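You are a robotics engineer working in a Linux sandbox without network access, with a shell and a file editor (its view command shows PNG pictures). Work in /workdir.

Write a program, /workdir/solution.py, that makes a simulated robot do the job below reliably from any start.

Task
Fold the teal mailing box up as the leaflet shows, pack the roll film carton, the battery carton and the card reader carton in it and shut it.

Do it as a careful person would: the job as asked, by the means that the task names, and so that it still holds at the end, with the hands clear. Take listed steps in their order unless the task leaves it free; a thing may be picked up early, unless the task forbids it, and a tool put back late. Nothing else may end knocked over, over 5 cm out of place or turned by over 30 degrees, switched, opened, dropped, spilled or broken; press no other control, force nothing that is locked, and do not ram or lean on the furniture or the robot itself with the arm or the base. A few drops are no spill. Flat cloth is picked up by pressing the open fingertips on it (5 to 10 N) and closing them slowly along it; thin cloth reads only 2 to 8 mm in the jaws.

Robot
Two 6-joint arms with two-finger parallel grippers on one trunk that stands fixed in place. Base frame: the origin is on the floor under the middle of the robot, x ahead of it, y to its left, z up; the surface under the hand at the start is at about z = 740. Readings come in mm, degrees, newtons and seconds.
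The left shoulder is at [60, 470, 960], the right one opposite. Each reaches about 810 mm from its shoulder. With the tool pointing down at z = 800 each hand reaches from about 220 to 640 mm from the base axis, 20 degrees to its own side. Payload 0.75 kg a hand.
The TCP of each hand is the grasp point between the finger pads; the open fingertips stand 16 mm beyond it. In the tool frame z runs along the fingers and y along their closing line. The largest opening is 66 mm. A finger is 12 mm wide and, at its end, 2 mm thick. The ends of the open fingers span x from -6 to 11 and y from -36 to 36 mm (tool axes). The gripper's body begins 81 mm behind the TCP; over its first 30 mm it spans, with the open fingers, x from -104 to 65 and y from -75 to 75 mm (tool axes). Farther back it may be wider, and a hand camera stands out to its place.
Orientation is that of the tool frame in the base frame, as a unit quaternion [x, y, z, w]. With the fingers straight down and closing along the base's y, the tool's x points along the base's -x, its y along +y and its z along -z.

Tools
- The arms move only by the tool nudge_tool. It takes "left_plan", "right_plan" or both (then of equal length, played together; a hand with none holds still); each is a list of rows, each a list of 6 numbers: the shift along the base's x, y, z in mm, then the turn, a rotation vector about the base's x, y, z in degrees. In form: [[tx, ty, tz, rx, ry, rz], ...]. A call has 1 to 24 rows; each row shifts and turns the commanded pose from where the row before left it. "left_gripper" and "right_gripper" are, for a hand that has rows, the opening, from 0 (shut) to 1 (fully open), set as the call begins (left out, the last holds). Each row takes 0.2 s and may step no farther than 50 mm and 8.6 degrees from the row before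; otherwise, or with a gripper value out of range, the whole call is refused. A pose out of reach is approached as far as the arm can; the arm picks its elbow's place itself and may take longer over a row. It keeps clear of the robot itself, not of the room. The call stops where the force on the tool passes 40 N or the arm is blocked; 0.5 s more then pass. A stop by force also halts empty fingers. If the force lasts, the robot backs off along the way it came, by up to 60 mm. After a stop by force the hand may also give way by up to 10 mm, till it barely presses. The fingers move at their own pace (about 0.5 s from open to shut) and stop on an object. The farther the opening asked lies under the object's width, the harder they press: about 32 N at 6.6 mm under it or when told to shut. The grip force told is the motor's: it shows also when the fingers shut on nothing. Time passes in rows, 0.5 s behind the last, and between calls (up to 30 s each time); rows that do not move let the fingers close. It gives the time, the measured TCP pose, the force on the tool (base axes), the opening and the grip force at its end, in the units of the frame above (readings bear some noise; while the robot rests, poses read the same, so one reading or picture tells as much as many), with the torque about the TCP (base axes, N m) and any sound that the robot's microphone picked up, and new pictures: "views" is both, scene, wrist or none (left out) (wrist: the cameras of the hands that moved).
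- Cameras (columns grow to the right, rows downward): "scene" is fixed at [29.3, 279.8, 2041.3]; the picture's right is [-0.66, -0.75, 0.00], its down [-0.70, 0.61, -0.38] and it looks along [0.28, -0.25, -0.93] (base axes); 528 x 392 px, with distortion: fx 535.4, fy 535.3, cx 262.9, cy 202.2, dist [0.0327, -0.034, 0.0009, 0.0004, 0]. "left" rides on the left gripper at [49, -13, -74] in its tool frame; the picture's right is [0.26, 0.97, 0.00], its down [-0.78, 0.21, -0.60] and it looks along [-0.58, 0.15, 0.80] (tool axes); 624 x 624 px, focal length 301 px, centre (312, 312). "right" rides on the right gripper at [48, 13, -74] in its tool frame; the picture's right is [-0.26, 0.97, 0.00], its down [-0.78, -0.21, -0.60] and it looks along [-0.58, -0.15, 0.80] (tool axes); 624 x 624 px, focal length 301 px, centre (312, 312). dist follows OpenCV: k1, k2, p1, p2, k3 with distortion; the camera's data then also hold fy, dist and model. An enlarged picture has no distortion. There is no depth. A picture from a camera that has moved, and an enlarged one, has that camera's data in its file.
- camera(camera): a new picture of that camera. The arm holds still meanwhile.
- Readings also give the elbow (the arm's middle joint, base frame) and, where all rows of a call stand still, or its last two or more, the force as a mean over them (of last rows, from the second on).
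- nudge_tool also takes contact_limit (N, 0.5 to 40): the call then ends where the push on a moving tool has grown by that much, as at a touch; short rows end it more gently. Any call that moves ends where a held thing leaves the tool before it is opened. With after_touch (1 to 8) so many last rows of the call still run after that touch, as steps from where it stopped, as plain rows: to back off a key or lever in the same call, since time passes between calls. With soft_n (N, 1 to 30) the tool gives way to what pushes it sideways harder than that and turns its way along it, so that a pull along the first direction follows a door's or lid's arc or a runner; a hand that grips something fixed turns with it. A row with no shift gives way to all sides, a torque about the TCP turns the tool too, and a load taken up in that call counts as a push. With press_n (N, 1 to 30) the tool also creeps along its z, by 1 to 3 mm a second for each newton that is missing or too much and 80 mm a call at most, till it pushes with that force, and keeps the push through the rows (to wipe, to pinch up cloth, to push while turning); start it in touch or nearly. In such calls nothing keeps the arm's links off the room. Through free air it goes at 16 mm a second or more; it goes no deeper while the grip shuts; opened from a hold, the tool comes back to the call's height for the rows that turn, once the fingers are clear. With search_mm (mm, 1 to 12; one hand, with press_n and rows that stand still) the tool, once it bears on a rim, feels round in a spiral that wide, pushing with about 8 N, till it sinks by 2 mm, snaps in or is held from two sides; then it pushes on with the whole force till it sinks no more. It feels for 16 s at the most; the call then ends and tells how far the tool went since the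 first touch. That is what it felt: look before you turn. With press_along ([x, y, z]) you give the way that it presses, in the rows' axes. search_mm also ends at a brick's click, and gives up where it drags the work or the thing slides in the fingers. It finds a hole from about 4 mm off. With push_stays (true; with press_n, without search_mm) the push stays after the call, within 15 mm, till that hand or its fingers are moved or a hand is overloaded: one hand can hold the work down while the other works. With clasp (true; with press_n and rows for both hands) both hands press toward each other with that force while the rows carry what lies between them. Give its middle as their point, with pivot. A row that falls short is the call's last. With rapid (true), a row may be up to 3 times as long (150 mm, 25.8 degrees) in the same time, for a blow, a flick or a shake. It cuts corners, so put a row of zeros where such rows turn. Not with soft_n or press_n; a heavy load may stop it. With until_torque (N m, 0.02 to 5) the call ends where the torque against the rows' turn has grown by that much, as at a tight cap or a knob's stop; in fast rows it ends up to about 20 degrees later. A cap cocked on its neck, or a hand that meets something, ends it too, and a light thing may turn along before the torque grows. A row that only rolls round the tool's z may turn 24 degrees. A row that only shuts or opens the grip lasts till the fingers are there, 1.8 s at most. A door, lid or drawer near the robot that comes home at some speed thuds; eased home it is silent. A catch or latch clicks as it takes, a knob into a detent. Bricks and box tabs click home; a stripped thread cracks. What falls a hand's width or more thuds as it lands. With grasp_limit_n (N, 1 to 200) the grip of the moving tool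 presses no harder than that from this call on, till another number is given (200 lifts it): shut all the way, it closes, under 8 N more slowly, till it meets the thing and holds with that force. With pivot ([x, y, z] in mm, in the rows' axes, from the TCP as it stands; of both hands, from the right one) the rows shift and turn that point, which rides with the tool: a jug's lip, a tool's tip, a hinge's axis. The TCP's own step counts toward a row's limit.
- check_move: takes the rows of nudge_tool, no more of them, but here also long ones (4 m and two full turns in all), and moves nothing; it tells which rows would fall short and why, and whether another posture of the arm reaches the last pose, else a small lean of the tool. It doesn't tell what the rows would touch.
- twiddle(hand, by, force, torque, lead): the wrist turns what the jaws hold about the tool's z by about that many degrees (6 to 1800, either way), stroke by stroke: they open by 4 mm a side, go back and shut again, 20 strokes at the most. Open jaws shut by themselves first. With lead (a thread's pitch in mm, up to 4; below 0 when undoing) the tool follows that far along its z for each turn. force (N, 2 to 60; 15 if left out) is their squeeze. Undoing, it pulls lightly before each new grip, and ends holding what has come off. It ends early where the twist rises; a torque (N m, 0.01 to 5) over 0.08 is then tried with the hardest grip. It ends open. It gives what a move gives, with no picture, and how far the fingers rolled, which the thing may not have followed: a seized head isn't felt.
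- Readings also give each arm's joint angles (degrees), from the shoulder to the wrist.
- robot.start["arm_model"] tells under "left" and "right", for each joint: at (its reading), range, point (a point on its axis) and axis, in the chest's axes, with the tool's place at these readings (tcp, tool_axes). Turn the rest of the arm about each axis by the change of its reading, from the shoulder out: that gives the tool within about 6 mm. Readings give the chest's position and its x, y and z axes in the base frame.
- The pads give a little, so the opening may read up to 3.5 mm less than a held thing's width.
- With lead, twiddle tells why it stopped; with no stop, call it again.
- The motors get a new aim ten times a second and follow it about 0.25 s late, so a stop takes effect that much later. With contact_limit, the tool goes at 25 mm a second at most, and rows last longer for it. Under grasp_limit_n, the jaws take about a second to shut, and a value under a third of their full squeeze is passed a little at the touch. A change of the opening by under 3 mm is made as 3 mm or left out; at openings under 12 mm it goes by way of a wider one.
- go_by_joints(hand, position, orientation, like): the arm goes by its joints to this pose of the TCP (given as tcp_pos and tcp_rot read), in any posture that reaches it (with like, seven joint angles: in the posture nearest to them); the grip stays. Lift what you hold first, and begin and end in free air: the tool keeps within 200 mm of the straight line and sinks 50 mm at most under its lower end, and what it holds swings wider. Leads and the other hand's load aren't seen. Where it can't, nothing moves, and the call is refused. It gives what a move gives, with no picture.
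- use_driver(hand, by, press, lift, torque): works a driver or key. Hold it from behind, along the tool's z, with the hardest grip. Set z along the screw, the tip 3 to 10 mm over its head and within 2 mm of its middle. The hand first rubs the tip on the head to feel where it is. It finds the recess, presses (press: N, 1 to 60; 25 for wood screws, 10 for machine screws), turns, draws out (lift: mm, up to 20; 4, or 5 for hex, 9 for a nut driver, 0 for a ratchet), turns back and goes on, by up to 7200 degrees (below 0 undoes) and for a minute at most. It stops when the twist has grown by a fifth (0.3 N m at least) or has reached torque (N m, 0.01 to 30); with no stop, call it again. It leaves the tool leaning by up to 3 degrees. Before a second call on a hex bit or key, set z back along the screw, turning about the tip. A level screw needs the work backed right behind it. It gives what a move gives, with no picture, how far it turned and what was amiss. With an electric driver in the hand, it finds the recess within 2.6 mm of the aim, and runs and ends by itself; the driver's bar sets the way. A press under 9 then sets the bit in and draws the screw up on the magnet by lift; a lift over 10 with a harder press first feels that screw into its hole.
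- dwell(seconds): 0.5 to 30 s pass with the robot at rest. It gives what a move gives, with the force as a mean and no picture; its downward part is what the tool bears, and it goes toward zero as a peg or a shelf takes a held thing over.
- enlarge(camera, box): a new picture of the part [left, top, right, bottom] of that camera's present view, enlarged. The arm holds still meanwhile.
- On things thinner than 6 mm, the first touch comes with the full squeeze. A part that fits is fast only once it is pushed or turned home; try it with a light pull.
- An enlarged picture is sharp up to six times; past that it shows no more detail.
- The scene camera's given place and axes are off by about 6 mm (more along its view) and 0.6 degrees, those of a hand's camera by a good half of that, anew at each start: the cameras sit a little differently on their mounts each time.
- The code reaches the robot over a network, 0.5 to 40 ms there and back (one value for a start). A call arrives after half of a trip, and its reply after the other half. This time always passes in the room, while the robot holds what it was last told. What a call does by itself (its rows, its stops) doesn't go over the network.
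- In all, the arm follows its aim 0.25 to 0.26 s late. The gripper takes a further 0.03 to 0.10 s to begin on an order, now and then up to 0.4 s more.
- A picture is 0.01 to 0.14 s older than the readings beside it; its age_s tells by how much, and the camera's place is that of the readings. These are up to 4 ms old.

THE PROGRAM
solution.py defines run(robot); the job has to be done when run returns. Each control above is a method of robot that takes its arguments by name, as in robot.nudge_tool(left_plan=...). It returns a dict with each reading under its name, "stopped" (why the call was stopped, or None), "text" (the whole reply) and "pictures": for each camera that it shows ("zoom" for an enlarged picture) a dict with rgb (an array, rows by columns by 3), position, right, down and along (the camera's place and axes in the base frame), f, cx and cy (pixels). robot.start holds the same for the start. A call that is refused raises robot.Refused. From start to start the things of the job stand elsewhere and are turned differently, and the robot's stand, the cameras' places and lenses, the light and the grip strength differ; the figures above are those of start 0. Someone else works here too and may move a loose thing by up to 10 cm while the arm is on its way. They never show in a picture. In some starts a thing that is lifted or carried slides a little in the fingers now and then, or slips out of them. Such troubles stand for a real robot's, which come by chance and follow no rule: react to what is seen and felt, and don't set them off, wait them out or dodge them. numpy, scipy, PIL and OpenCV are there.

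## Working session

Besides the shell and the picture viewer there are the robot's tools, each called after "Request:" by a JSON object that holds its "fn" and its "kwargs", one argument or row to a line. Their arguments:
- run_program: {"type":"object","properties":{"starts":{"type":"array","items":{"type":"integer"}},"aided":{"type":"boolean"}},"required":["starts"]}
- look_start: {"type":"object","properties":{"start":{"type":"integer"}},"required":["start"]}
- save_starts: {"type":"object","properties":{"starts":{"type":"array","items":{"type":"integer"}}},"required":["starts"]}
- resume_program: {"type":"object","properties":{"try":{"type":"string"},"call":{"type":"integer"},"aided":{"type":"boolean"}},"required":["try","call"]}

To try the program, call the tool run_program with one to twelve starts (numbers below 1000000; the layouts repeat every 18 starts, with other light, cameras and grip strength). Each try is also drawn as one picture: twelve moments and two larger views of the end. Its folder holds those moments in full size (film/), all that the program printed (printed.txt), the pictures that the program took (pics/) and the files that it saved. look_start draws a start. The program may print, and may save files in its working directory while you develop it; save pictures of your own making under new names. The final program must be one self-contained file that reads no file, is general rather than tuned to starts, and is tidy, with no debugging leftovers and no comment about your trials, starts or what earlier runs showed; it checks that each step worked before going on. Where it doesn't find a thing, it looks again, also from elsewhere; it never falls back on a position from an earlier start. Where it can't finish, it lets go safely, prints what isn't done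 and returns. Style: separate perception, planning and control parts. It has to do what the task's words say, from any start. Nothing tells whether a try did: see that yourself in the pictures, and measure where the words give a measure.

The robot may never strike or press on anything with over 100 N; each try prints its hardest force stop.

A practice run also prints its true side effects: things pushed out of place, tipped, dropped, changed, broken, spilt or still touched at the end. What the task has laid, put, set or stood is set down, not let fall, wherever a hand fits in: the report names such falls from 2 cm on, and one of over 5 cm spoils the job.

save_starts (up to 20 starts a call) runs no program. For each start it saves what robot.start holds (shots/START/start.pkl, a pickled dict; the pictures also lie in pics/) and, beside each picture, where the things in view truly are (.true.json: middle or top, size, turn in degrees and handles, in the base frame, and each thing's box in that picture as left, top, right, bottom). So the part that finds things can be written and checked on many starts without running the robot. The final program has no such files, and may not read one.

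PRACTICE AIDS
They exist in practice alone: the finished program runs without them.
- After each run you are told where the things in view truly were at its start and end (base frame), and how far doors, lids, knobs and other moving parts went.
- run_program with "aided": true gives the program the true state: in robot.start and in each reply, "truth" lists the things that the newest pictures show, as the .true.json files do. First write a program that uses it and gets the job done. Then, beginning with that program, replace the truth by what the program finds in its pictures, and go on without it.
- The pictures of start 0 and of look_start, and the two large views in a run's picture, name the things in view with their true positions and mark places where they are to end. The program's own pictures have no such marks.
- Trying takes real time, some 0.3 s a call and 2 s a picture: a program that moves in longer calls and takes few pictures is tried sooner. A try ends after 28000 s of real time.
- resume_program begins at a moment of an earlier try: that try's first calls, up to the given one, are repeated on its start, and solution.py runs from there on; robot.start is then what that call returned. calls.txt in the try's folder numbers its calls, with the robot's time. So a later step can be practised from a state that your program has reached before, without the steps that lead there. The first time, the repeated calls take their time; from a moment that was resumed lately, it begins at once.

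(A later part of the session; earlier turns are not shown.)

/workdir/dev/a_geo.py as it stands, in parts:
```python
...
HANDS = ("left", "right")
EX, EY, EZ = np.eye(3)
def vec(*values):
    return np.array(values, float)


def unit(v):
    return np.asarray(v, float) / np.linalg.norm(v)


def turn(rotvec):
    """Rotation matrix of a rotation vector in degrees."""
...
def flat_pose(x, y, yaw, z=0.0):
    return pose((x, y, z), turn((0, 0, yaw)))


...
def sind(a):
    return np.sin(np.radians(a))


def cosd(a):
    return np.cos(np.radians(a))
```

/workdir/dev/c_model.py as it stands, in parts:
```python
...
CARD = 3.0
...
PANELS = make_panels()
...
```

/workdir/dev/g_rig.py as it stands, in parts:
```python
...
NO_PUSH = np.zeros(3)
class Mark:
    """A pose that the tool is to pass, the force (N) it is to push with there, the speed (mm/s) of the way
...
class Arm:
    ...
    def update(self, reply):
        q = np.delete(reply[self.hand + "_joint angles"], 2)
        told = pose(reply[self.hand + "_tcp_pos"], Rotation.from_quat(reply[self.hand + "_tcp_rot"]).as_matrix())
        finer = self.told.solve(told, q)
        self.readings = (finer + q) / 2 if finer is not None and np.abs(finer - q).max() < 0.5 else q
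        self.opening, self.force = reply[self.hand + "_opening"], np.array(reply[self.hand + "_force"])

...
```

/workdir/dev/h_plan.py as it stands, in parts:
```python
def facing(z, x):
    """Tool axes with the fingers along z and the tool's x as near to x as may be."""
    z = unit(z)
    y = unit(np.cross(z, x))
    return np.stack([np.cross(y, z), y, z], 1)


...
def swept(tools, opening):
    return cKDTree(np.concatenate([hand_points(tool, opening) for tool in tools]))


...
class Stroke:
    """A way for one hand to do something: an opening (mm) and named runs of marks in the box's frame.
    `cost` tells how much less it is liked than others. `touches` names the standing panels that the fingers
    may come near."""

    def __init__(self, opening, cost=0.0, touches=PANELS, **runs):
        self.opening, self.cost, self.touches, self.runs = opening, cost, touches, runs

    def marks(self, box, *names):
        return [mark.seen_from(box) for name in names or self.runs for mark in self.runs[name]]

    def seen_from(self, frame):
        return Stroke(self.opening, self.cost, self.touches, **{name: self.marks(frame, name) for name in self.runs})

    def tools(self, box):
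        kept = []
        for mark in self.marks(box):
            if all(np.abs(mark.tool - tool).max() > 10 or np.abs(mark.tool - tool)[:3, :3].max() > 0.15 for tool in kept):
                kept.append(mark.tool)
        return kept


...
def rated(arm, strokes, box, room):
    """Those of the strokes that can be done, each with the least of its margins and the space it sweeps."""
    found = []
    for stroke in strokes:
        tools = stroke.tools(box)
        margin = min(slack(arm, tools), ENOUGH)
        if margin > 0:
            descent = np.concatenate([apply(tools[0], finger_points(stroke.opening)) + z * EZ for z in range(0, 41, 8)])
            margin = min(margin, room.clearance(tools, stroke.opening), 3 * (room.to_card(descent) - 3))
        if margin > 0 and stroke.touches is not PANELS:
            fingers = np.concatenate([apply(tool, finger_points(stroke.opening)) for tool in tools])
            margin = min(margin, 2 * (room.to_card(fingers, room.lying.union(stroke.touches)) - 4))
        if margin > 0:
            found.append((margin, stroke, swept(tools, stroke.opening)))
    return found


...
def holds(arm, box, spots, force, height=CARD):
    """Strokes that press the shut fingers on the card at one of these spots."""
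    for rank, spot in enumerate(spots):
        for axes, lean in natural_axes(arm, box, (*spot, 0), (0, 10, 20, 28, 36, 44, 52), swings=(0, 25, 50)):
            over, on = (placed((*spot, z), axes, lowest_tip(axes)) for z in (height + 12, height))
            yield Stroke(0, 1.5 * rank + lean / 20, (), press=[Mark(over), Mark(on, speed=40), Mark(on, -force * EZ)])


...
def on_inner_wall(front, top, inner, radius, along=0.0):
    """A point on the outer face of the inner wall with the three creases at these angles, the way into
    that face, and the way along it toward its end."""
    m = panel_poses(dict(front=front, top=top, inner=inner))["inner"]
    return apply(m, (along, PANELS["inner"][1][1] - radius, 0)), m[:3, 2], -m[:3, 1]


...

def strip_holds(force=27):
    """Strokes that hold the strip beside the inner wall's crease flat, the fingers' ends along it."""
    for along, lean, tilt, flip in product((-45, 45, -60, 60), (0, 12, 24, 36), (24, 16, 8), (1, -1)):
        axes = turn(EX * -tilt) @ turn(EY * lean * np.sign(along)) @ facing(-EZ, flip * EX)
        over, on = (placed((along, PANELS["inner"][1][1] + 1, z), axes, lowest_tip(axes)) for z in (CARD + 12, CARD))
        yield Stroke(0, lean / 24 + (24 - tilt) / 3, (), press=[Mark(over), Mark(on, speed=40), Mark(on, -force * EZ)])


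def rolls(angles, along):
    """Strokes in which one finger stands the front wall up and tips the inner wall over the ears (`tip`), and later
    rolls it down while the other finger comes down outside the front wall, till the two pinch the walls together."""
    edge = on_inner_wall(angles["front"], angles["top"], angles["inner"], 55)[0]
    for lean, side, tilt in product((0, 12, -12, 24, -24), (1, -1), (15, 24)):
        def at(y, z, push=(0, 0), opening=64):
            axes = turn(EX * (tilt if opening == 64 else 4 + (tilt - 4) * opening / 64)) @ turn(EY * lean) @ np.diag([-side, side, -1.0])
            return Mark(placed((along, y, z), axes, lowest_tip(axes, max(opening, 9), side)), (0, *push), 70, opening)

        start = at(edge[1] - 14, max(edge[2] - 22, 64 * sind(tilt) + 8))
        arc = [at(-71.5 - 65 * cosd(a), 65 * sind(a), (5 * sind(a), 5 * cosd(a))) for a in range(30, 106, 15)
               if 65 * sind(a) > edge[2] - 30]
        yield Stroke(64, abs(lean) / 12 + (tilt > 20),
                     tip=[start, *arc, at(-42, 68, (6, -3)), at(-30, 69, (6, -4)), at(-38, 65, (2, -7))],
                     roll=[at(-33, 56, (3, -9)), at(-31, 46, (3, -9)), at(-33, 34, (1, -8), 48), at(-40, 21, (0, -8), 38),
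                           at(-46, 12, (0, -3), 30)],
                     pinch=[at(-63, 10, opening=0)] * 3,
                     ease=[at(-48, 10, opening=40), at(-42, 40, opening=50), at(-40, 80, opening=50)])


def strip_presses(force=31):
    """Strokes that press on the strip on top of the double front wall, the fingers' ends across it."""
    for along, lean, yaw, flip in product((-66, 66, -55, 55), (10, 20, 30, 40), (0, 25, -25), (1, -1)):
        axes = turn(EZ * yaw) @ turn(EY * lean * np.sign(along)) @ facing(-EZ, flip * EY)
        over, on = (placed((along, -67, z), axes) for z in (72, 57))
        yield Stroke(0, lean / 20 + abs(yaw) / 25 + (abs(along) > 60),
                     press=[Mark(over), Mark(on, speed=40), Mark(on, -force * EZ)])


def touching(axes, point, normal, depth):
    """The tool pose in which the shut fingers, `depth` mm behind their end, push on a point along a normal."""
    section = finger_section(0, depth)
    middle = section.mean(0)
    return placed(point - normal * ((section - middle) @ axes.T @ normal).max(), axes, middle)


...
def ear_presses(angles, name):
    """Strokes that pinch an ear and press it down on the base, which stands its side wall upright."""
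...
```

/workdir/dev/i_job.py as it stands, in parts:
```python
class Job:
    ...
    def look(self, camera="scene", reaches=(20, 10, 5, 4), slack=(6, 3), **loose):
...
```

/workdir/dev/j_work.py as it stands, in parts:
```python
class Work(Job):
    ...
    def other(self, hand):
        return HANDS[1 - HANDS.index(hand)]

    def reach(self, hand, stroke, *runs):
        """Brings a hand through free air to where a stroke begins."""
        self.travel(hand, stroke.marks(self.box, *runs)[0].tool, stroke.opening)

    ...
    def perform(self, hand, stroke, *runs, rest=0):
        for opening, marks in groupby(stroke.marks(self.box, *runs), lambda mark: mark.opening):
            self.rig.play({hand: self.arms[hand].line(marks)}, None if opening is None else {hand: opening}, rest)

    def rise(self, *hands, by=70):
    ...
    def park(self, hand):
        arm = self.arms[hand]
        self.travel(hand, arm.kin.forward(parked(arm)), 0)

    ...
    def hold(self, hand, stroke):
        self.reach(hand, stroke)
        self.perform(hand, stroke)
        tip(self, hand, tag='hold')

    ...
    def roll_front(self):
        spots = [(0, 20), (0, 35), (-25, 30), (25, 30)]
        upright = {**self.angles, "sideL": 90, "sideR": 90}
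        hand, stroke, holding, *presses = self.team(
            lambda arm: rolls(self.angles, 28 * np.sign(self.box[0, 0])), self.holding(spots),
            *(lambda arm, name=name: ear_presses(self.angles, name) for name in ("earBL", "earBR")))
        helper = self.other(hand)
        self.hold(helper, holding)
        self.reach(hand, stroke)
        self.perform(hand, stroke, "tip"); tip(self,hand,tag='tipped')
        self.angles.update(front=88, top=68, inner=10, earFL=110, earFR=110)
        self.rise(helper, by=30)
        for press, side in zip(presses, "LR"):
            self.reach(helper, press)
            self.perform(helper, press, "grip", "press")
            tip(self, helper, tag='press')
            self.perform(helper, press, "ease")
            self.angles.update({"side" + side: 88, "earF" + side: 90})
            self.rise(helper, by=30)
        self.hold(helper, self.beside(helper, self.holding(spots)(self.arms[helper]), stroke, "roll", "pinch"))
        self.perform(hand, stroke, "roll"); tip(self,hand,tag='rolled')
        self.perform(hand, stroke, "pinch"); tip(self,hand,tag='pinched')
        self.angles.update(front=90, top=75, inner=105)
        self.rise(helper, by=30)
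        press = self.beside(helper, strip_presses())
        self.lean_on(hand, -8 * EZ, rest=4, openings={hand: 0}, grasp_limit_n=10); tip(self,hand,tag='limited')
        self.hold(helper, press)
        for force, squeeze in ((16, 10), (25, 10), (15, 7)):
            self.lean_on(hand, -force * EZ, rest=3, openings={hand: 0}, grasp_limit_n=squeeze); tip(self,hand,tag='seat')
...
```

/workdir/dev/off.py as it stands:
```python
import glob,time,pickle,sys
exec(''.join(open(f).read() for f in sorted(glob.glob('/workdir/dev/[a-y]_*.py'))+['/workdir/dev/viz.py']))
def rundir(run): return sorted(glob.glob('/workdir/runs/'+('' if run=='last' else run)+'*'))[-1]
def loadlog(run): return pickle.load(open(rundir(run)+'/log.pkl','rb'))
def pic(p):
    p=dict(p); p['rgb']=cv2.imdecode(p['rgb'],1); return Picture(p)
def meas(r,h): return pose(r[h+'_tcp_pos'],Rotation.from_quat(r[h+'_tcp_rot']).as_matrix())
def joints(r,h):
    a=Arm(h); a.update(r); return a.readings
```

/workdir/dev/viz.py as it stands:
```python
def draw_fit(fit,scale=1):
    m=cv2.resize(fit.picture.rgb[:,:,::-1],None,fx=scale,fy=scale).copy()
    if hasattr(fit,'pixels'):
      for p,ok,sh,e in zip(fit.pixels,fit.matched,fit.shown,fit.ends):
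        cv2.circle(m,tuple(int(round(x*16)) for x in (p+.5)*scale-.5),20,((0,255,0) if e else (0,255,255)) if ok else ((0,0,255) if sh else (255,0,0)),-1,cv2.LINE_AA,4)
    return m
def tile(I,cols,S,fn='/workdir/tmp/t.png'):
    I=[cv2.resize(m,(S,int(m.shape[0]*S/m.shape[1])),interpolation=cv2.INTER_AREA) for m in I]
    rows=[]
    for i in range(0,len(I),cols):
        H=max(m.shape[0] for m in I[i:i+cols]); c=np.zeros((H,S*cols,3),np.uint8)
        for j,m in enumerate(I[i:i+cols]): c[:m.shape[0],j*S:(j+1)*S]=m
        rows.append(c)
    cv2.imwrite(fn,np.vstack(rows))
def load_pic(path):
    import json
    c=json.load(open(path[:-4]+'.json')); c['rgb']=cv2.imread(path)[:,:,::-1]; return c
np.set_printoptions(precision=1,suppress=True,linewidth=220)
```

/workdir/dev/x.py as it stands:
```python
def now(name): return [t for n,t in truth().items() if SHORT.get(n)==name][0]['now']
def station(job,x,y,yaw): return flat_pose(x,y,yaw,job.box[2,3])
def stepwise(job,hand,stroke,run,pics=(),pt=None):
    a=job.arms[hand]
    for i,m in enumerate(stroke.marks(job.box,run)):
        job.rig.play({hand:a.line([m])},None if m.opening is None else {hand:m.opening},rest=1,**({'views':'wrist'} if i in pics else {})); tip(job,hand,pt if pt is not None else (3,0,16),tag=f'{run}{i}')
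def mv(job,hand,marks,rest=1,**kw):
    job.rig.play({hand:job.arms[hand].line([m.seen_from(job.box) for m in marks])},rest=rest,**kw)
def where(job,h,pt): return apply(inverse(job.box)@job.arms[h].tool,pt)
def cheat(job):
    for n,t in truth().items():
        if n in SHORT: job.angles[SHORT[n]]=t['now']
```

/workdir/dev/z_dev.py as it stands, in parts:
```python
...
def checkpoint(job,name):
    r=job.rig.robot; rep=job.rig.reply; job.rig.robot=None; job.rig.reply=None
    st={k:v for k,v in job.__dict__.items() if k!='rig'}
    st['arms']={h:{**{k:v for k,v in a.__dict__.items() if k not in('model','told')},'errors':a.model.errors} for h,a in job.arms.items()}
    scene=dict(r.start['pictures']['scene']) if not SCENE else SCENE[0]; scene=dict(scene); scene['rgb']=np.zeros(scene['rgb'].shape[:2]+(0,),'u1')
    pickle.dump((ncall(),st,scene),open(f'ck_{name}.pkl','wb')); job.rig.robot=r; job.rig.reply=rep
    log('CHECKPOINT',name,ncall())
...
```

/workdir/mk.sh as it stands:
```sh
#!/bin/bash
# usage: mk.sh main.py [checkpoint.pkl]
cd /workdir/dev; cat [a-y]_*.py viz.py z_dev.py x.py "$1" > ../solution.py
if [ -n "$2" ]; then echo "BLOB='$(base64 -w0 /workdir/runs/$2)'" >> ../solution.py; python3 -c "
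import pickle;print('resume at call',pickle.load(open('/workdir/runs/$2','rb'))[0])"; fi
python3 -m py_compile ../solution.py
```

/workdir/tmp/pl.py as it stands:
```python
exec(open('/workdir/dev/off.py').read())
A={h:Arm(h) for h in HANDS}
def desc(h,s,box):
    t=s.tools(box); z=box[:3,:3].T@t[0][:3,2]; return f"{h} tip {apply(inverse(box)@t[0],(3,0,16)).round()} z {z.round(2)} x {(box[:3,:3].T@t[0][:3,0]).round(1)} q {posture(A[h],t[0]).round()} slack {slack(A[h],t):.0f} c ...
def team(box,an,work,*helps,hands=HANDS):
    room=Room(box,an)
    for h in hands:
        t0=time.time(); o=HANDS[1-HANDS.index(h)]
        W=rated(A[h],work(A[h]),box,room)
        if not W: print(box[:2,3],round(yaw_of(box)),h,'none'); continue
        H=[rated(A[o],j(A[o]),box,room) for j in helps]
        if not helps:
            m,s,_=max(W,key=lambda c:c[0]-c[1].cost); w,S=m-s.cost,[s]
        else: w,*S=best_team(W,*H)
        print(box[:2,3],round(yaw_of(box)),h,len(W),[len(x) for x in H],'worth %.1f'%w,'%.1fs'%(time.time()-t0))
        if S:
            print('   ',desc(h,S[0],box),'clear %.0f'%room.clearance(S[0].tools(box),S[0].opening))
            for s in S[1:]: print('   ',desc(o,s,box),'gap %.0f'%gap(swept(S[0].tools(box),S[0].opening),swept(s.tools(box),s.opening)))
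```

Request:
{"fn": "resume_program", "kwargs": {
  "try": "018_start5",
  "call": 132,
  "aided": true
}}

```text
start 5: the program ran to its end; ended at 372 s after 11 calls; force stops 0; side effects: order box roll is still touched; picture: runs/034_start5/film.png
truly, at the start (base frame, mm): teal mailing box middle [352.0, 77.0, 741.0], turned -2.0 degrees; roll film carton middle [536.0, -252.0, 762.0], turned 82.0 degrees; teal mailing box inside top [352.0, 79.0, 743.0], turned -2.0 degrees; battery carton middle [453.0, -230.0, 759.0], turned 73.0 degrees; card reader carton middle [369.0, -217.0, 758.0], turned 81.0 degrees; teal mailing box front wall middle [348.0, -21.0, 741.0], turned to -0.0 degrees (shut 90.0, open 0.0); teal mailing box wall top middle [347.0, -51.0, 741.0], turned to -0.0 degrees (shut 90.0, open 0.0); teal mailing box left side middle [239.0, 82.0, 741.0], turned to -0.0 degrees (shut 90.0, open 0.0); teal mailing box right side middle [465.0, 73.0, 741.0], turned to -0.0 degrees (shut 90.0, open 0.0); teal mailing box back wall middle [356.0, 176.0, 741.0], turned to -0.0 degrees (shut 90.0, open 0.0); teal mailing box inner wall middle [345.0, -80.0, 741.0], turned to -0.0 degrees (shut 90.0, open 0.0); teal mailing box left front ear middle [235.0, -15.0, 741.0], turned to -0.0 degrees (shut 90.0, open 0.0); teal mailing box right front ear middle [461.0, -25.0, 741.0], turned to -0.0 degrees (shut 90.0, open 0.0); teal mailing box left back ear middle [243.0, 180.0, 741.0], turned to 0.0 degrees (shut 90.0, open 0.0); teal mailing box right back ear middle [469.0, 170.0, 741.0], turned to 0.0 degrees (shut 90.0, open 0.0); mail order leaflet middle [633.0, 101.0, 873.0], turned -103.0 degrees
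truly, at the end (base frame, mm): teal mailing box middle [324.0, 171.0, 742.0], turned -3.0 degrees; roll film carton middle [536.0, -252.0, 762.0], turned 82.0 degrees; teal mailing box inside top [324.0, 173.0, 743.0], turned -3.0 degrees; battery carton middle [453.0, -230.0, 759.0], turned 73.0 degrees; card reader carton middle [369.0, -217.0, 758.0], turned 81.0 degrees; teal mailing box wall top middle [317.0, 43.0, 741.0], turned to -0.0 degrees (shut 90.0, open 0.0); teal mailing box right front ear middle [390.0, 91.0, 776.0], turned to 73.0 degrees (shut 90.0, open 0.0); teal mailing box front wall middle [319.0, 73.0, 741.0], turned to -0.2 degrees (shut 90.0, open 0.0); teal mailing box inner wall middle [316.0, 14.0, 741.0], turned to 0.3 degrees (shut 90.0, open 0.0); teal mailing box left front ear middle [250.0, 98.0, 776.0], turned to 72.1 degrees (shut 90.0, open 0.0); teal mailing box right side middle [420.0, 166.0, 766.0], turned to 69.4 degrees (shut 90.0, open 0.0); teal mailing box left side middle [228.0, 176.0, 766.0], turned to 68.9 degrees (shut 90.0, open 0.0); teal mailing box right back ear middle [398.0, 244.0, 776.0], turned to 74.0 degrees (shut 90.0, open 0.0); teal mailing box back wall middle [329.0, 269.0, 742.0], turned to 0.0 degrees (shut 90.0, open 0.0); teal mailing box left back ear middle [258.0, 252.0, 776.0], turned to 71.5 degrees (shut 90.0, open 0.0); mail order leaflet middle [633.0, 101.0, 873.0], turned -103.0 degrees
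truly, parts that move: teal mailing box front wall turns from 90 (shut) to 0 (open) degrees: -0 at the start, -0.2 to -0 on the way, -0.2 at the end; teal mailing box wall top turns from 90 (shut) to 0 (open) degrees: -0 at the start, -0 to 0.5 on the way, -0 at the end; teal mailing box left side turns from 90 (shut) to 0 (open) degrees: -0 at the start, -0 to 68.9 on the way, 68.9 at the end; teal mailing box right side turns from 90 (shut) to 0 (open) degrees: -0 at the start, -0 to 69.5 on the way, 69.4 at the end; teal mailing box back wall turns from 90 (shut) to 0 (open) degrees: -0 at the start, -0 to -0 on the way, 0 at the end; teal mailing box inner wall turns from 90 (shut) to 0 (open) degrees: -0 at the start, -0 to 0.3 on the way, 0.3 at the end; teal mailing box left front ear turns from 90 (shut) to 0 (open) degrees: -0 at the start, -0 to 72.2 on the way, 72.1 at the end; teal mailing box right front ear turns from 90 (shut) to 0 (open) degrees: -0 at the start, -0 to 73.1 on the way, 73 at the end
TROUBLE the finger doesn't get under the card
```

```bash
cd /workdir && cut -c1-250 runs/034_start5/log.txt
```

```text
team right -1.8
#134 hold left tip [  42.  -129.6    5.2] err [1.5 0.3 0.2] F [ 9.2 -8.6 28.8] o 0.0 TRUE [316.0, 167.0, 742.0]0.0/0 earFL=72 earFR=73
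#134  left tip [  46.5 -129.9    3.2] err [1.5 0.3 0.2] F [ 9.2 -8.6 28.8] o 0.0 TRUE [316.0, 167.0, 742.0]0.0/0 earFL=72 earFR=73
#136 scoop right tip [ -45.1 -149.1   40.4] err [-5.5  9.3  3.5] F [-0.5 -2.6 -5.8] o 38.0 TRUE [321.0, 169.0, 742.0]-2.0/0 earFL=72 earFR=73
#138 scoop right tip [ -44.9 -149.1   40.6] err [-5.3  9.4  3.7] F [-0.7 -2.8 -7. ] o 38.0 TRUE [322.0, 170.0, 742.0]-2.0/0 earFL=72 earFR=73
#140 scoop right tip [ -44.7 -149.7   39.4] err [-5.1  8.7  2.5] F [-0.1 -1.4 -6.5] o 38.0 TRUE [323.0, 171.0, 742.0]-3.0/0 earFL=72 earFR=73
#142 scoop right tip [ -45.2 -149.6   39.8] err [-5.5  8.8  2.9] F [ 0.4 -1.6 -6.4] o 38.0 TRUE [324.0, 171.0, 742.0]-3.0/0 earFL=72 earFR=73
TROUBLE the finger doesn't get under the card
real s 39
```

```bash
cd /workdir && python3 - <<'E'
s=open('dev/h_plan.py').read()
a=s.index('def strip_holds'); b=s.index('def rolls(')
s=s[:a]+'''def inner_creasings(angles):
    """Strokes that crease the inner wall alone. The flank of the shut fingers bears on its raised end and swings
    it up while pushing hard toward the front wall, which keeps the strip between the two flat."""
    hinge = vec(0, PANELS["top"][1][1], CARD / 2)
    resting = on_inner_wall(angles["front"], angles["top"], angles["inner"], 52.1)[0]
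    for lean, flip, last_tilt in product((0, 12, -12, 24, -24), (1, -1), (15, 8, 0)):
        def at(end, force=NO_PUSH, tilt=0.0):
            axes = turn(EX * -tilt) @ turn(EY * lean) @ facing(-EZ, flip * EX)
            return Mark(touching(axes, end, EY, 14), force, 50)

        def bearing_on(top, inner, force):
            end, into, _ = on_inner_wall(0, top, inner, 52.1)
            return at(end, force * unit(hinge - end) + min(6, top / 3) * into, last_tilt * inner / 90)

        start = np.maximum(resting, (0, -np.inf, 19))
        yield Stroke(0, abs(lean) / 24 + (15 - last_tilt) / 4,
                     press=[at(start - 12 * EY), at(start), at(start, 8 * unit(hinge - start)), bearing_on(12, 8, 16)],
                     fold=[bearing_on(15, inner, force) for inner, force in
                           ((12, 25), (22, 25), (35, 22), (48, 18), (60, 15), (72, 13), (84, 12))],
                     ease=[at(on_inner_wall(0, 15, 84, 52.1)[0], tilt=last_tilt), at(on_inner_wall(0, 5, 30, 62)[0] + 12 * EZ)])


'''+s[b:]
open('dev/h_plan.py','w').write(s)
E
cat > tmp/l9.py <<'E'
exec(open('tmp/pl.py').read())
an=dict(front=20,top=11,inner=0,sideL=68,sideR=69,earFL=72,earFR=72,earBL=72,earBR=72)
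for box in (flat_pose(315,172,0,740),flat_pose(310,135,-8,740),flat_pose(310,110,-8,740)):
    team(box,an,lambda a:inner_creasings(an),lambda a:holds(a,box,[(0,20),(0,35),(0,100)],26),hands=['right'])
E
python3 tmp/l9.py
cat > dev/m1.py <<'E'
def main(job):
    ONLY.extend(['front','top','inner'])
    hand,stroke,holding=job.team(lambda a:inner_creasings(job.angles),job.holding([(0,20),(0,35),(0,100)]))
    job.hold(job.other(hand),holding); job.reach(hand,stroke)
    stepwise(job,hand,stroke,'press'); stepwise(job,hand,stroke,'fold'); stepwise(job,hand,stroke,'ease')
    job.angles.update(front=10,inner=40,top=8)
    job.rise(*HANDS); job.look(front=10,inner=15,top=10); cheat(job); checkpoint(job,'creased')
E
./mk.sh m1.py 023_start5/ck_lifted.pkl
```

```text
[315. 172.] 0 right 14 [89] worth 8.0 0.7s
    right tip [   2. -192.   35.] z [ 0.2  0.  -1. ] x [-1.   0.  -0.2] q [ 64.  42.  80. -13.  54.  72.] slack 15 cost 4.2 clear 22
    left tip [ 1. 15. 16.] z [ 0.1 -0.2 -1. ] x [ 0.3 -0.9  0.2] q [ 45.  23. 122.  10.  27. 144.] slack 15 cost 0.5 gap 25
[310. 135.] -8 right 22 [92] worth 11.6 0.7s
    right tip [  -1. -192.   35.] z [ 0.  0. -1.] x [-1.  0.  0.] q [62. 37. 89.  0. 55. 70.] slack 15 cost 1.8 clear 36
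    left tip [ 2. 30. 16.] z [ 0.1 -0.2 -1. ] x [ 0.4 -0.9  0.2] q [ 47.  25. 118.  10.  29. 145.] slack 17 cost 2.0 gap 28
[310. 110.] -8 right 24 [95] worth 12.1 0.7s
    right tip [  -1. -192.   35.] z [ 0.  0. -1.] x [-1.  0.  0.] q [60. 34. 95.  0. 51. 68.] slack 15 cost 0.0 clear 36
    left tip [ -0. 100.  15.] z [ 0.  0. -1.] x [0.6 0.8 0. ] q [ 45.  26. 116.   0.  39. -89.] slack 27 cost 3.0 gap 39
resume at call 151
```

Request:
{"fn": "resume_program", "kwargs": {
  "try": "023_start5",
  "call": 151,
  "aided": true
}}

```text
start 5: the program ran to its end; ended at 404 s after 18 calls; force stops 0; side effects: none; picture: runs/035_start5/film.png
truly, at the start (base frame, mm): teal mailing box middle [352.0, 77.0, 741.0], turned -2.0 degrees; roll film carton middle [536.0, -252.0, 762.0], turned 82.0 degrees; teal mailing box inside top [352.0, 79.0, 743.0], turned -2.0 degrees; battery carton middle [453.0, -230.0, 759.0], turned 73.0 degrees; card reader carton middle [369.0, -217.0, 758.0], turned 81.0 degrees; teal mailing box front wall middle [348.0, -21.0, 741.0], turned to -0.0 degrees (shut 90.0, open 0.0); teal mailing box wall top middle [347.0, -51.0, 741.0], turned to -0.0 degrees (shut 90.0, open 0.0); teal mailing box left side middle [239.0, 82.0, 741.0], turned to -0.0 degrees (shut 90.0, open 0.0); teal mailing box right side middle [465.0, 73.0, 741.0], turned to -0.0 degrees (shut 90.0, open 0.0); teal mailing box back wall middle [356.0, 176.0, 741.0], turned to -0.0 degrees (shut 90.0, open 0.0); teal mailing box inner wall middle [345.0, -80.0, 741.0], turned to -0.0 degrees (shut 90.0, open 0.0); teal mailing box left front ear middle [235.0, -15.0, 741.0], turned to -0.0 degrees (shut 90.0, open 0.0); teal mailing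 box right front ear middle [461.0, -25.0, 741.0], turned to -0.0 degrees (shut 90.0, open 0.0); teal mailing box left back ear middle [243.0, 180.0, 741.0], turned to 0.0 degrees (shut 90.0, open 0.0); teal mailing box right back ear middle [469.0, 170.0, 741.0], turned to 0.0 degrees (shut 90.0, open 0.0); mail order leaflet middle [633.0, 101.0, 873.0], turned -103.0 degrees
truly, at the end (base frame, mm): teal mailing box middle [307.0, 109.0, 742.0], turned -6.0 degrees; roll film carton middle [536.0, -252.0, 762.0], turned 82.0 degrees; teal mailing box inside top [307.0, 111.0, 743.0], turned -6.0 degrees; battery carton middle [453.0, -230.0, 759.0], turned 73.0 degrees; card reader carton middle [369.0, -217.0, 758.0], turned 81.0 degrees; teal mailing box right back ear middle [384.0, 178.0, 776.0], turned to 73.7 degrees (shut 90.0, open 0.0); teal mailing box inner wall middle [292.0, -34.0, 774.0], turned to 37.8 degrees (shut 90.0, open 0.0); teal mailing box left back ear middle [244.0, 193.0, 776.0], turned to 71.3 degrees (shut 90.0, open 0.0); teal mailing box back wall middle [317.0, 207.0, 742.0], turned to 0.0 degrees (shut 90.0, open 0.0); teal mailing box right side middle [402.0, 99.0, 766.0], turned to 68.6 degrees (shut 90.0, open 0.0); teal mailing box left side middle [211.0, 119.0, 766.0], turned to 68.3 degrees (shut 90.0, open 0.0); teal mailing box wall top middle [293.0, -18.0, 750.0], turned to 13.6 degrees (shut 90.0, open 0.0); teal mailing box right front ear middle [368.0, 25.0, 776.0], turned to 72.5 degrees (shut 90.0, open 0.0); teal mailing box left front ear middle [229.0, 39.0, 776.0], turned to 71.8 degrees (shut 90.0, open 0.0); teal mailing box front wall middle [296.0, 11.0, 745.0], turned to 7.8 degrees (shut 90.0, open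 0.0); teal mailing box lid middle [326.0, 299.0, 742.0], turned to -0.0 degrees (shut 90.0, open 0.0)
truly, parts that move: teal mailing box front wall turns from 90 (shut) to 0 (open) degrees: -0 at the start, -0.2 to 20.5 on the way, 7.8 at the end; teal mailing box wall top turns from 90 (shut) to 0 (open) degrees: -0 at the start, -0 to 29.8 on the way, 13.6 at the end; teal mailing box left side turns from 90 (shut) to 0 (open) degrees: -0 at the start, -0 to 68.3 on the way, 68.3 at the end; teal mailing box right side turns from 90 (shut) to 0 (open) degrees: -0 at the start, -0 to 68.6 on the way, 68.6 at the end; teal mailing box back wall turns from 90 (shut) to 0 (open) degrees: -0 at the start, -0 to 0.2 on the way, 0 at the end; teal mailing box inner wall turns from 90 (shut) to 0 (open) degrees: -0 at the start, -0 to 78 on the way, 37.8 at the end; teal mailing box left front ear turns from 90 (shut) to 0 (open) degrees: -0 at the start, -0 to 71.9 on the way, 71.8 at the end; teal mailing box right front ear turns from 90 (shut) to 0 (open) degrees: -0 at the start, -0 to 72.5 on the way, 72.5 at the end
```

```bash
cd /workdir && cut -c1-250 runs/035_start5/log.txt
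```

```text
team right 12.0
#153 hold left tip [-0.5 31.3  3.9] err [ 0.   1.2 -0. ] F [ 3.5 -1.5 28. ] o 0.0 TRUE [306.0, 108.0, 741.0]-6.0/0 front=20 top=11
#155 press0 right tip [  -1.1 -190.8   37.4] err [0.1 0.4 1.2] F [1.5 1.9 4. ] o 0.0 TRUE [306.0, 108.0, 741.0]-6.0/0 front=20 top=11
#156 press1 right tip [  -1.2 -179.1   37. ] err [-0.1  0.2  0.9] F [ -5.  -10.4   1.8] o 0.0 TRUE [306.0, 108.0, 741.0]-6.0/0 front=20 top=11
#157 press2 right tip [  -2.6 -178.3   35.3] err [-1.4  1.  -0.8] F [-2.7 -9.7  6.8] o 0.0 TRUE [306.0, 108.0, 741.0]-6.0/0 front=20 top=12
#158 press3 right tip [  -2.4 -184.    10.8] err [-1.2  4.3  5.5] F [  0.2 -15.1  11. ] o 0.0 TRUE [306.0, 109.0, 741.0]-6.0/0 inner=7 top=19
#159 fold0 right tip [  -2.1 -180.6   16.2] err [-1.   5.3  4.7] F [ -4.2 -25.1   4.3] o 0.0 TRUE [306.0, 109.0, 741.0]-6.0/0 inner=10 top=23
#160 fold1 right tip [  -1.6 -174.6   25.1] err [-0.5  6.9  5.7] F [ -4.4 -29.3  13.6] o 0.0 TRUE [306.0, 109.0, 741.0]-6.0/0 inner=15 top=29
#161 fold2 right tip [  -1.9 -168.3   31.1] err [-0.7  5.6  2.9] F [ -4.1 -25.3  14. ] o 0.0 TRUE [306.0, 109.0, 741.0]-6.0/0 inner=24 top=30
#162 fold3 right tip [  -2.  -159.9   37.1] err [-0.9  4.7  2.1] F [ -3.  -20.2  13.3] o 0.0 TRUE [306.0, 109.0, 741.0]-6.0/0 inner=36 top=30
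#163 fold4 right tip [  -2.1 -150.6   40.8] err [-0.9  4.2  1.6] F [ -3.8 -16.6  12.4] o 0.0 TRUE [306.0, 109.0, 741.0]-6.0/0 inner=50 top=27
#164 fold5 right tip [  -2.1 -141.4   41.7] err [-1.   2.9  0.5] F [ -3.3 -14.1  10.8] o 0.0 TRUE [306.0, 109.0, 741.0]-6.0/0 inner=64 top=25
#165 fold6 right tip [  -3.1 -133.5   36.4] err [-2.   0.1 -4.7] F [ -3.2 -13.6   8.4] o 0.0 TRUE [306.0, 109.0, 741.0]-6.0/0 inner=78 top=24
#166 ease0 right tip [  -3.2 -133.2   42.3] err [-2.   0.6  1.3] F [-1.1 -0.6 -4.7] o 0.0 TRUE [306.0, 109.0, 741.0]-6.0/0 front=6 inner=72 top=24
#167 ease1 right tip [  -2.4 -189.6   33.8] err [-1.2  0.8 -0.7] F [ 4. 11. -3.] o 0.0 TRUE [306.0, 109.0, 741.0]-6.0/0 front=8 inner=38 top=14
#169 fit scene share 0.93 n 355 box [310.  112.9 739.5] -5.5 front=7 top=9 inner=44 sideL=68 earFL=72 earBL=72 sideR=69 earFR=73 earBR=74 TRUE [307.0, 109.0, 742.0]-6.0/0 front=8 inner=38 top=14
CHECKPOINT creased 169
real s 41
```

```bash
cd /workdir
python3 - <<'E'
s=open('dev/h_plan.py').read()
a=s.index('        start = at(edge[1] - 14'); b=s.index('def strip_presses')
s=s[:a]+'''        first = np.degrees(np.arctan2(edge[2] - 10, -71.5 - edge[1]))
        arc = [at(-71.5 - radius * cosd(a), 1.5 + radius * sind(a), (4 * sind(a), 4 * cosd(a)))
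               for a, radius in zip(np.linspace(first + 10, 119, 7), (88, 84, 82, 81, 80, 79, 78))]
        yield Stroke(64, abs(lean) / 12 + (tilt > 20),
                     tip=[at(edge[1] - 12, max(edge[2] - 10, 64 * sind(tilt) + 8)), *arc, at(-32, 65, (0, -5))],
                     roll=[at(-25, 57, (1, -6)), at(-24, 44, (0, -7)), at(-29, 31, (-2, -6), 54), at(-36, 22, (-2, -4), 42),
                           at(-47, 20, opening=29)],
                     pinch=[at(-63, 20, opening=0)] * 3,
                     ease=[at(-48, 20, opening=40), at(-42, 45, opening=50), at(-40, 80, opening=50)])


'''+s[b:]
open('dev/h_plan.py','w').write(s)
s=open('dev/j_work.py').read()
s=s.replace('''        spots = [(0, 20), (0, 35), (-25, 30), (25, 30)]
        upright = {**self.angles, "sideL": 90, "sideR": 90}
''','''        spots = [(0, 30), (-15, 40), (0, 50)]
''')
s=s.replace("front=88, top=68, inner=10, earFL=110","front=88, top=25, inner=65, earFL=110")
s=s.replace('''self.perform(hand, stroke, "roll"); tip(self,hand,tag='rolled')''','''stepwise(self, hand, stroke, "roll")''')
s=s.replace('''self.perform(hand, stroke, "tip"); tip(self,hand,tag='tipped')''','''stepwise(self, hand, stroke, "tip")''')
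s=s.replace("self.holding(spots)(self.arms[helper]), stroke","self.holding(spots + [(0, 100)])(self.arms[helper]), stroke")
open('dev/j_work.py','w').write(s)
E
cat > tmp/l9.py <<'E'
exec(open('tmp/pl.py').read())
an=dict(front=8,top=14,inner=38,sideL=68,sideR=69,earFL=72,earFR=72,earBL=72,earBR=72)
for box in (flat_pose(310,110,-6,740),flat_pose(310,130,-8,740),flat_pose(325,110,0,740),flat_pose(310,90,0,740)):
    team(box,an,lambda a:rolls(an,28),lambda a:holds(a,box,[(0, 30), (-15, 40), (0, 50)],26),lambda a:ear_presses(an,'earBL'),lambda a:ear_presses(an,'earBR'),hands=['right'])
E
python3 tmp/l9.py
```

```text
[310. 110.] -6 right 13 [87, 16, 14] worth 5.5 1.1s
    right tip [  28. -202.   40.] z [-0.   0.3 -1. ] x [ 1. -0.  0.] q [  52.   28.  107.   14.   33. -133.] slack 11 cost 0.0 clear 31
    left tip [-0. 46. 19.] z [-0.1 -0.7 -0.7] x [ 0.1  0.7 -0.7] q [  31.   30.  125.   83.   41. -143.] slack 25 cost 5.2 gap 40
    left tip [-57.  83.  78.] z [ 0.2  0.1 -1. ] x [-0.9 -0.3 -0.2] q [ 61.  11. 126. -20.  42.  88.] slack 25 cost 1.0 gap 26
    left tip [56. 83. 77.] z [ 0.2 -0.2 -1. ] x [-0.9  0.3 -0.2] q [ 39.  17. 116.  11.  31.   8.] slack 12 cost 3.0 gap 27
[310. 130.] -8 right 10 [82, 16, 12] worth 4.1 1.0s
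    right tip [  33. -202.   41.] z [ 0.2  0.2 -0.9] x [-1.   0.1 -0.2] q [ 59.  28. 108. -12.  27.  79.] slack 9 cost 1.0 clear 20
    left tip [-0. 46. 17.] z [-0.  -0.5 -0.9] x [-0.  -0.9  0.5] q [ 35.  25. 125.  58.  30.  65.] slack 19 cost 4.4 gap 32
    left tip [-57.  83.  78.] z [ 0.2  0.1 -1. ] x [0.9 0.3 0.2] q [ 60.   8. 130. -21.  39. -94.] slack 22 cost 1.0 gap 22
    left tip [56. 83. 77.] z [ 0.2 -0.2 -1. ] x [-0.9  0.3 -0.2] q [ 36.  16. 117.  14.  31.   1.] slack 12 cost 3.0 gap 27
[325. 110.] 0 right 10 [87, 16, 15] worth 3.9 1.1s
    right tip [  28. -202.   40.] z [ 0.   0.3 -1. ] x [1. 0. 0.] q [  48.   31.  100.   16.   39. -144.] slack 8 cost 0.0 clear 32
    left tip [-15.  40.  15.] z [-0.1 -0.7 -0.7] x [-1.   0.2 -0. ] q [ 31.  32. 124.  82.  41. -54.] slack 26 cost 3.7 gap 40
    left tip [-57.  83.  78.] z [ 0.2  0.1 -1. ] x [-0.9 -0.3 -0.2] q [ 61.  12. 123. -20.  44.  93.] slack 28 cost 1.0 gap 26
    left tip [56. 83. 77.] z [-0.1 -0.2 -1. ] x [-1.   0.3  0. ] q [ 36.  24. 104.  12.  50.  10.] slack 32 cost 2.0 gap 19
[310.  90.] 0 right 14 [87, 16, 18] worth 4.6 1.2s
    right tip [  28. -202.   40.] z [ 0.   0.3 -1. ] x [1. 0. 0.] q [  48.   28.  106.   17.   36. -145.] slack 14 cost 0.0 clear 32
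    left tip [-15.  40.  15.] z [-0.2 -0.6 -0.8] x [-1.   0.3 -0. ] q [ 39.  30. 121.  70.  35. -38.] slack 24 cost 3.3 gap 24
    left tip [-57.  83.  78.] z [ 0.1 -0.2 -1. ] x [-1.  -0.3 -0. ] q [ 55.  10. 126.   5.  35.  69.] slack 18 cost 2.0 gap 35
    left tip [56. 83. 77.] z [ 0.2 -0.2 -1. ] x [-0.9  0.3 -0.2] q [ 42.  17. 115.   6.  30.  21.] slack 11 cost 3.0 gap 27
```

```bash
cd /workdir && python3 - <<'E'
s=open('dev/h_plan.py').read()
s=s.replace('''    may come near."""

    def __init__(self, opening, cost=0.0, touches=PANELS, **runs):
        self.opening, self.cost, self.touches, self.runs = opening, cost, touches, runs
''','''    may come near, and `shared` the runs for which the other hand's work is planned, if not all."""

    def __init__(self, opening, cost=0.0, touches=PANELS, shared=(), **runs):
        self.opening, self.cost, self.touches, self.shared, self.runs = opening, cost, touches, shared, runs
''')
s=s.replace("self.cost, self.touches, **{name: self.marks(frame, name) for name in self.runs})","self.cost, self.touches, self.shared,\n                      **{name: self.marks(frame, name) for name in self.runs})")
s=s.replace('''    def tools(self, box):
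        kept = []
        for mark in self.marks(box):''','''    def tools(self, box, *names):
        kept = []
        for mark in self.marks(box, *names):''')
s=s.replace("found.append((margin, stroke, swept(tools, stroke.opening)))","found.append((margin, stroke, swept(stroke.tools(box, *stroke.shared), stroke.opening)))")
s=s.replace('''yield Stroke(64, abs(lean) / 12 + (tilt > 20),
''','''yield Stroke(64, abs(lean) / 12 + (tilt > 20), shared=["tip"],
''')
open('dev/h_plan.py','w').write(s)
E
python3 tmp/l9.py | head -10
cat > dev/m1.py <<'E'
def main(job):
    ONLY.extend(['front','top','inner','sideL','sideR','earFL','earFR'])
    job.roll_front()
    for h in HANDS: job.park(h)
    job.look(); checkpoint(job,'seated')
E
./mk.sh m1.py 035_start5/ck_creased.pkl
```

```text
[310. 110.] -6 right 13 [87, 16, 14] worth 9.1 0.8s
    right tip [  33. -202.   41.] z [ 0.2  0.2 -0.9] x [-1.   0.1 -0.2] q [ 57.  26. 111.  -9.  25.  72.] slack 14 cost 1.0 clear 20
    left tip [-0. 45. 16.] z [-0.  -0.2 -1. ] x [-0.1 -1.   0.2] q [ 46.  27. 114.  14.  34. 114.] slack 23 cost 3.5 gap 3
    left tip [-57.  83.  78.] z [ 0.  0. -1.] x [-1.  -0.3  0. ] q [ 53.  12. 121.   0.  46.  65.] slack 30 cost 0.0 gap 15
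    left tip [56. 83. 77.] z [ 0.2 -0.1 -1. ] x [-0.9  0.3 -0.2] q [ 44.  19. 113.  -8.  36.  27.] slack 17 cost 1.0 gap 10
[310. 130.] -8 right 10 [82, 16, 12] worth 5.6 0.8s
    right tip [  28. -202.   40.] z [-0.   0.3 -1. ] x [ 1. -0.  0.] q [  55.   29.  104.   12.   34. -126.] slack 7 cost 0.0 clear 31
    left tip [-0. 25. 17.] z [-0.  -0.3 -0.9] x [-0.  -0.9  0.3] q [ 42.  26. 119.  36.  30.  90.] slack 18 cost 1.0 gap 6
    left tip [-57.  83.  78.] z [ 0.  0. -1.] x [-1.  -0.3  0. ] q [ 50.  10. 125.   0.  45.  60.] slack 29 cost 0.0 gap 18
    left tip [56. 83. 77.] z [ 0.  0. -1.] x [-1.   0.3  0. ] q [ 40.  24. 103.   0.  54.  14.] slack 35 cost 0.0 gap 7
resume at call 169
```

Request:
{"fn": "resume_program", "kwargs": {
  "try": "035_start5",
  "call": 169,
  "aided": true
}}

```text
start 5: the program ran to its end; ended at 472 s after 39 calls; force stops 0; side effects: order box front is still touched; order box inner is still touched; picture: runs/036_start5/film.png
truly, at the start (base frame, mm): teal mailing box middle [352.0, 77.0, 741.0], turned -2.0 degrees; roll film carton middle [536.0, -252.0, 762.0], turned 82.0 degrees; teal mailing box inside top [352.0, 79.0, 743.0], turned -2.0 degrees; battery carton middle [453.0, -230.0, 759.0], turned 73.0 degrees; card reader carton middle [369.0, -217.0, 758.0], turned 81.0 degrees; teal mailing box front wall middle [348.0, -21.0, 741.0], turned to -0.0 degrees (shut 90.0, open 0.0); teal mailing box wall top middle [347.0, -51.0, 741.0], turned to -0.0 degrees (shut 90.0, open 0.0); teal mailing box left side middle [239.0, 82.0, 741.0], turned to -0.0 degrees (shut 90.0, open 0.0); teal mailing box right side middle [465.0, 73.0, 741.0], turned to -0.0 degrees (shut 90.0, open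 0.0); teal mailing box back wall middle [356.0, 176.0, 741.0], turned to -0.0 degrees (shut 90.0, open 0.0); teal mailing box inner wall middle [345.0, -80.0, 741.0], turned to -0.0 degrees (shut 90.0, open 0.0); teal mailing box left front ear middle [235.0, -15.0, 741.0], turned to -0.0 degrees (shut 90.0, open 0.0); teal mailing box right front ear middle [461.0, -25.0, 741.0], turned to -0.0 degrees (shut 90.0, open 0.0); teal mailing box left back ear middle [243.0, 180.0, 741.0], turned to 0.0 degrees (shut 90.0, open 0.0); teal mailing box right back ear middle [469.0, 170.0, 741.0], turned to 0.0 degrees (shut 90.0, open 0.0); mail order leaflet middle [633.0, 101.0, 873.0], turned -103.0 degrees
truly, at the end (base frame, mm): teal mailing box middle [306.0, 105.0, 742.0], turned -5.0 degrees; roll film carton middle [536.0, -252.0, 762.0], turned 82.0 degrees; teal mailing box inside top [306.0, 107.0, 743.0], turned -5.0 degrees; battery carton middle [453.0, -230.0, 759.0], turned 73.0 degrees; card reader carton middle [369.0, -217.0, 758.0], turned 81.0 degrees; teal mailing box inner wall middle [301.0, 51.0, 778.0], turned to 114.4 degrees (shut 90.0, open 0.0); teal mailing box right front ear middle [359.0, 32.0, 770.0], turned to 89.5 degrees (shut 90.0, open 0.0); teal mailing box wall top middle [300.0, 35.0, 797.0], turned to 34.3 degrees (shut 90.0, open 0.0); teal mailing box front wall middle [300.0, 34.0, 768.0], turned to 89.4 degrees (shut 90.0, open 0.0); teal mailing box back wall middle [314.0, 203.0, 742.0], turned to -0.0 degrees (shut 90.0, open 0.0); teal mailing box right back ear middle [373.0, 177.0, 770.0], turned to 72.1 degrees (shut 90.0, open 0.0); teal mailing box left back ear middle [252.0, 188.0, 770.0], turned to 69.9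 degrees (shut 90.0, open 0.0); teal mailing box right side middle [394.0, 98.0, 768.0], turned to 85.4 degrees (shut 90.0, open 0.0); teal mailing box left front ear middle [241.0, 42.0, 770.0], turned to 89.5 degrees (shut 90.0, open 0.0); teal mailing box lid middle [322.0, 296.0, 742.0], turned to 0.0 degrees (shut 90.0, open 0.0); teal mailing box left side middle [218.0, 113.0, 768.0], turned to 85.4 degrees (shut 90.0, open 0.0)
truly, parts that move: teal mailing box front wall turns from 90 (shut) to 0 (open) degrees: -0 at the start, -0.2 to 91.6 on the way, 89.4 at the end; teal mailing box wall top turns from 90 (shut) to 0 (open) degrees: -0 at the start, -0 to 34.3 on the way, 34.3 at the end; teal mailing box left side turns from 90 (shut) to 0 (open) degrees: -0 at the start, -0 to 92 on the way, 85.4 at the end; teal mailing box right side turns from 90 (shut) to 0 (open) degrees: -0 at the start, -0 to 92 on the way, 85.4 at the end; teal mailing box back wall turns from 90 (shut) to 0 (open) degrees: -0 at the start, -0.7 to 2 on the way, -0 at the end; teal mailing box inner wall turns from 90 (shut) to 0 (open) degrees: -0 at the start, -0 to 114.4 on the way, 114.4 at the end; teal mailing box left front ear turns from 90 (shut) to 0 (open) degrees: -0 at the start, -0 to 111.6 on the way, 89.5 at the end; teal mailing box right front ear turns from 90 (shut) to 0 (open) degrees: -0 at the start, -0 to 113.8 on the way, 89.5 at the end
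TROUBLE no room for the left hand
```

```bash
cd /workdir && cut -c1-250 runs/036_start5/log.txt
```

```text
team right 8.4
#171 hold left tip [ 0.3 45.7  4. ] err [0.7 0.6 0.1] F [ 0.7 -2.6 21.7] o 0.0 TRUE [307.0, 109.0, 741.0]-6.0/0 front=8 inner=38 earFL=72 sideL=68 earFR=72 sideR=69 top=14
#173 tip0 right tip [  33.9 -202.6   41.3] err [0.5 0.3 0.9] F [1.2 2.4 4.3] o 64.4 TRUE [307.0, 109.0, 741.0]-6.0/0 front=8 inner=38 earFL=72 sideL=68 earFR=72 sideR=69 top=14
#174 tip1 right tip [  33.5 -167.4   54.8] err [0.1 4.3 5.8] F [ -4.4 -11.4   2.9] o 64.2 TRUE [307.0, 109.0, 741.0]-6.0/0 front=11 inner=57 earFL=72 sideL=68 earFR=72 sideR=69 top=19
#175 tip2 right tip [  33.5 -151.4   65.9] err [0.1 3.2 5.6] F [ -4.  -12.    2.1] o 64.2 TRUE [307.0, 109.0, 741.0]-6.0/0 front=23 inner=58 earFL=72 sideL=68 earFR=72 sideR=69 top=20
#176 tip3 right tip [  33.4 -133.8   73.2] err [0.  3.3 4.4] F [ -3.5 -11.5   1.2] o 64.0 TRUE [307.0, 109.0, 741.0]-6.0/0 front=35 inner=59 earFL=72 sideL=68 earFR=72 sideR=69 top=21
#177 tip4 right tip [  33.1 -116.2   76.8] err [-0.3  2.4  3. ] F [ -3.9 -12.5   1.2] o 64.0 TRUE [307.0, 109.0, 741.0]-6.0/0 front=46 inner=60 earFL=72 sideL=68 earFR=72 sideR=69 top=22
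#178 tip5 right tip [ 32.8 -97.3  77.5] err [-0.5  2.5  3.2] F [ -3.9 -13.8   1. ] o 64.0 TRUE [307.0, 109.0, 741.0]-6.0/0 front=57 inner=61 earFL=74 sideL=67 earFR=74 sideR=68 top=23
#179 tip6 right tip [ 32.9 -79.5  73.4] err [-0.5  2.   3. ] F [ -3.6 -15.2   2.2] o 64.2 TRUE [307.0, 109.0, 741.0]-6.0/0 front=69 inner=62 earFL=84 sideL=66 earFR=84 sideR=67 top=23
#180 tip7 right tip [ 32.8 -62.3  66.2] err [-0.5  2.6  3.6] F [ -3.8 -13.4   3.7] o 64.4 TRUE [307.0, 109.0, 741.0]-6.0/0 front=83 inner=61 earFL=106 sideL=67 earFR=106 sideR=68 top=22
#181 tip8 right tip [ 32.6 -60.3  64.8] err [-0.8  2.9  7. ] F [-3.7 -7.2  9.2] o 65.4 TRUE [307.0, 109.0, 741.0]-6.0/0 front=85 inner=61 earFL=109 sideL=68 earFR=109 sideR=68 top=22
#186 press left tip [-37.9  84.4  33.1] err [1.7 0.9 0.5] F [-3.8  3.1 13.6] o 2.0 TRUE [307.0, 109.0, 741.0]-6.0/0 front=86 inner=63 earFL=90 sideL=92 earFR=112 sideR=69 top=22
#194 press left tip [42.4 79.7 36.1] err [ 3.3 -2.   3.5] F [ 0.2  0.8 19.8] o 2.0 TRUE [306.0, 107.0, 741.0]-5.0/0 front=85 inner=68 earFL=88 earFR=90 sideR=92 top=22
#201 hold left tip [  0.7 100.4   2.9] err [ 0.9  0.4 -0.1] F [ 0.4  0.3 24.5] o 0.0 TRUE [307.0, 106.0, 741.0]-5.0/0 front=85 inner=72 earFL=88 earFR=88 sideR=79 top=23
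#202 roll0 right tip [ 33.3 -56.   50.3] err [-0.1  0.2  0.5] F [ -3.9 -13.2   5.1] o 64.8 TRUE [307.0, 106.0, 741.0]-5.0/0 front=91 inner=72 earFL=97 earFR=97 sideR=80 top=23
#203 roll1 right tip [ 34.1 -53.4  46.1] err [0.7 1.8 9.3] F [ -5.2 -14.4  16.5] o 63.8 TRUE [307.0, 106.0, 741.0]-5.0/0 front=92 inner=78 earFL=98 earFR=98 sideR=80 top=20
#204 roll2 right tip [ 34.5 -54.2  29.6] err [1.1 1.3 3.7] F [-2.1 -9.5  8.6] o 54.6 TRUE [307.0, 106.0, 741.0]-5.0/0 front=89 inner=100 earFL=89 earFR=89 sideR=82 top=22
#205 roll3 right tip [ 33.6 -53.6  28.8] err [0.2 3.3 9.8] F [ -4.  -10.8  11.8] o 45.2 TRUE [307.0, 106.0, 741.0]-5.0/0 front=89 inner=104 earFL=89 earFR=89 sideR=83 top=23
#206 roll4 right tip [ 33.4 -56.   32.1] err [ 0.   5.5 13.2] F [-1.5 -6.1 -1.8] o 38.4 TRUE [307.0, 106.0, 744.0]-5.0/2 front=89 inner=109 earFL=90 earFR=90 sideR=84 top=25
#207 pinched right tip [ 32.9 -60.1  27.9] err [-0.5  7.5  7.1] F [ 0.1 -0.5  1. ] o 31.8 TRUE [306.0, 106.0, 741.0]-5.0/0 front=89 inner=112 earFL=90 earFR=90 sideR=84 top=30
TROUBLE no room for the left hand
real s 121
```

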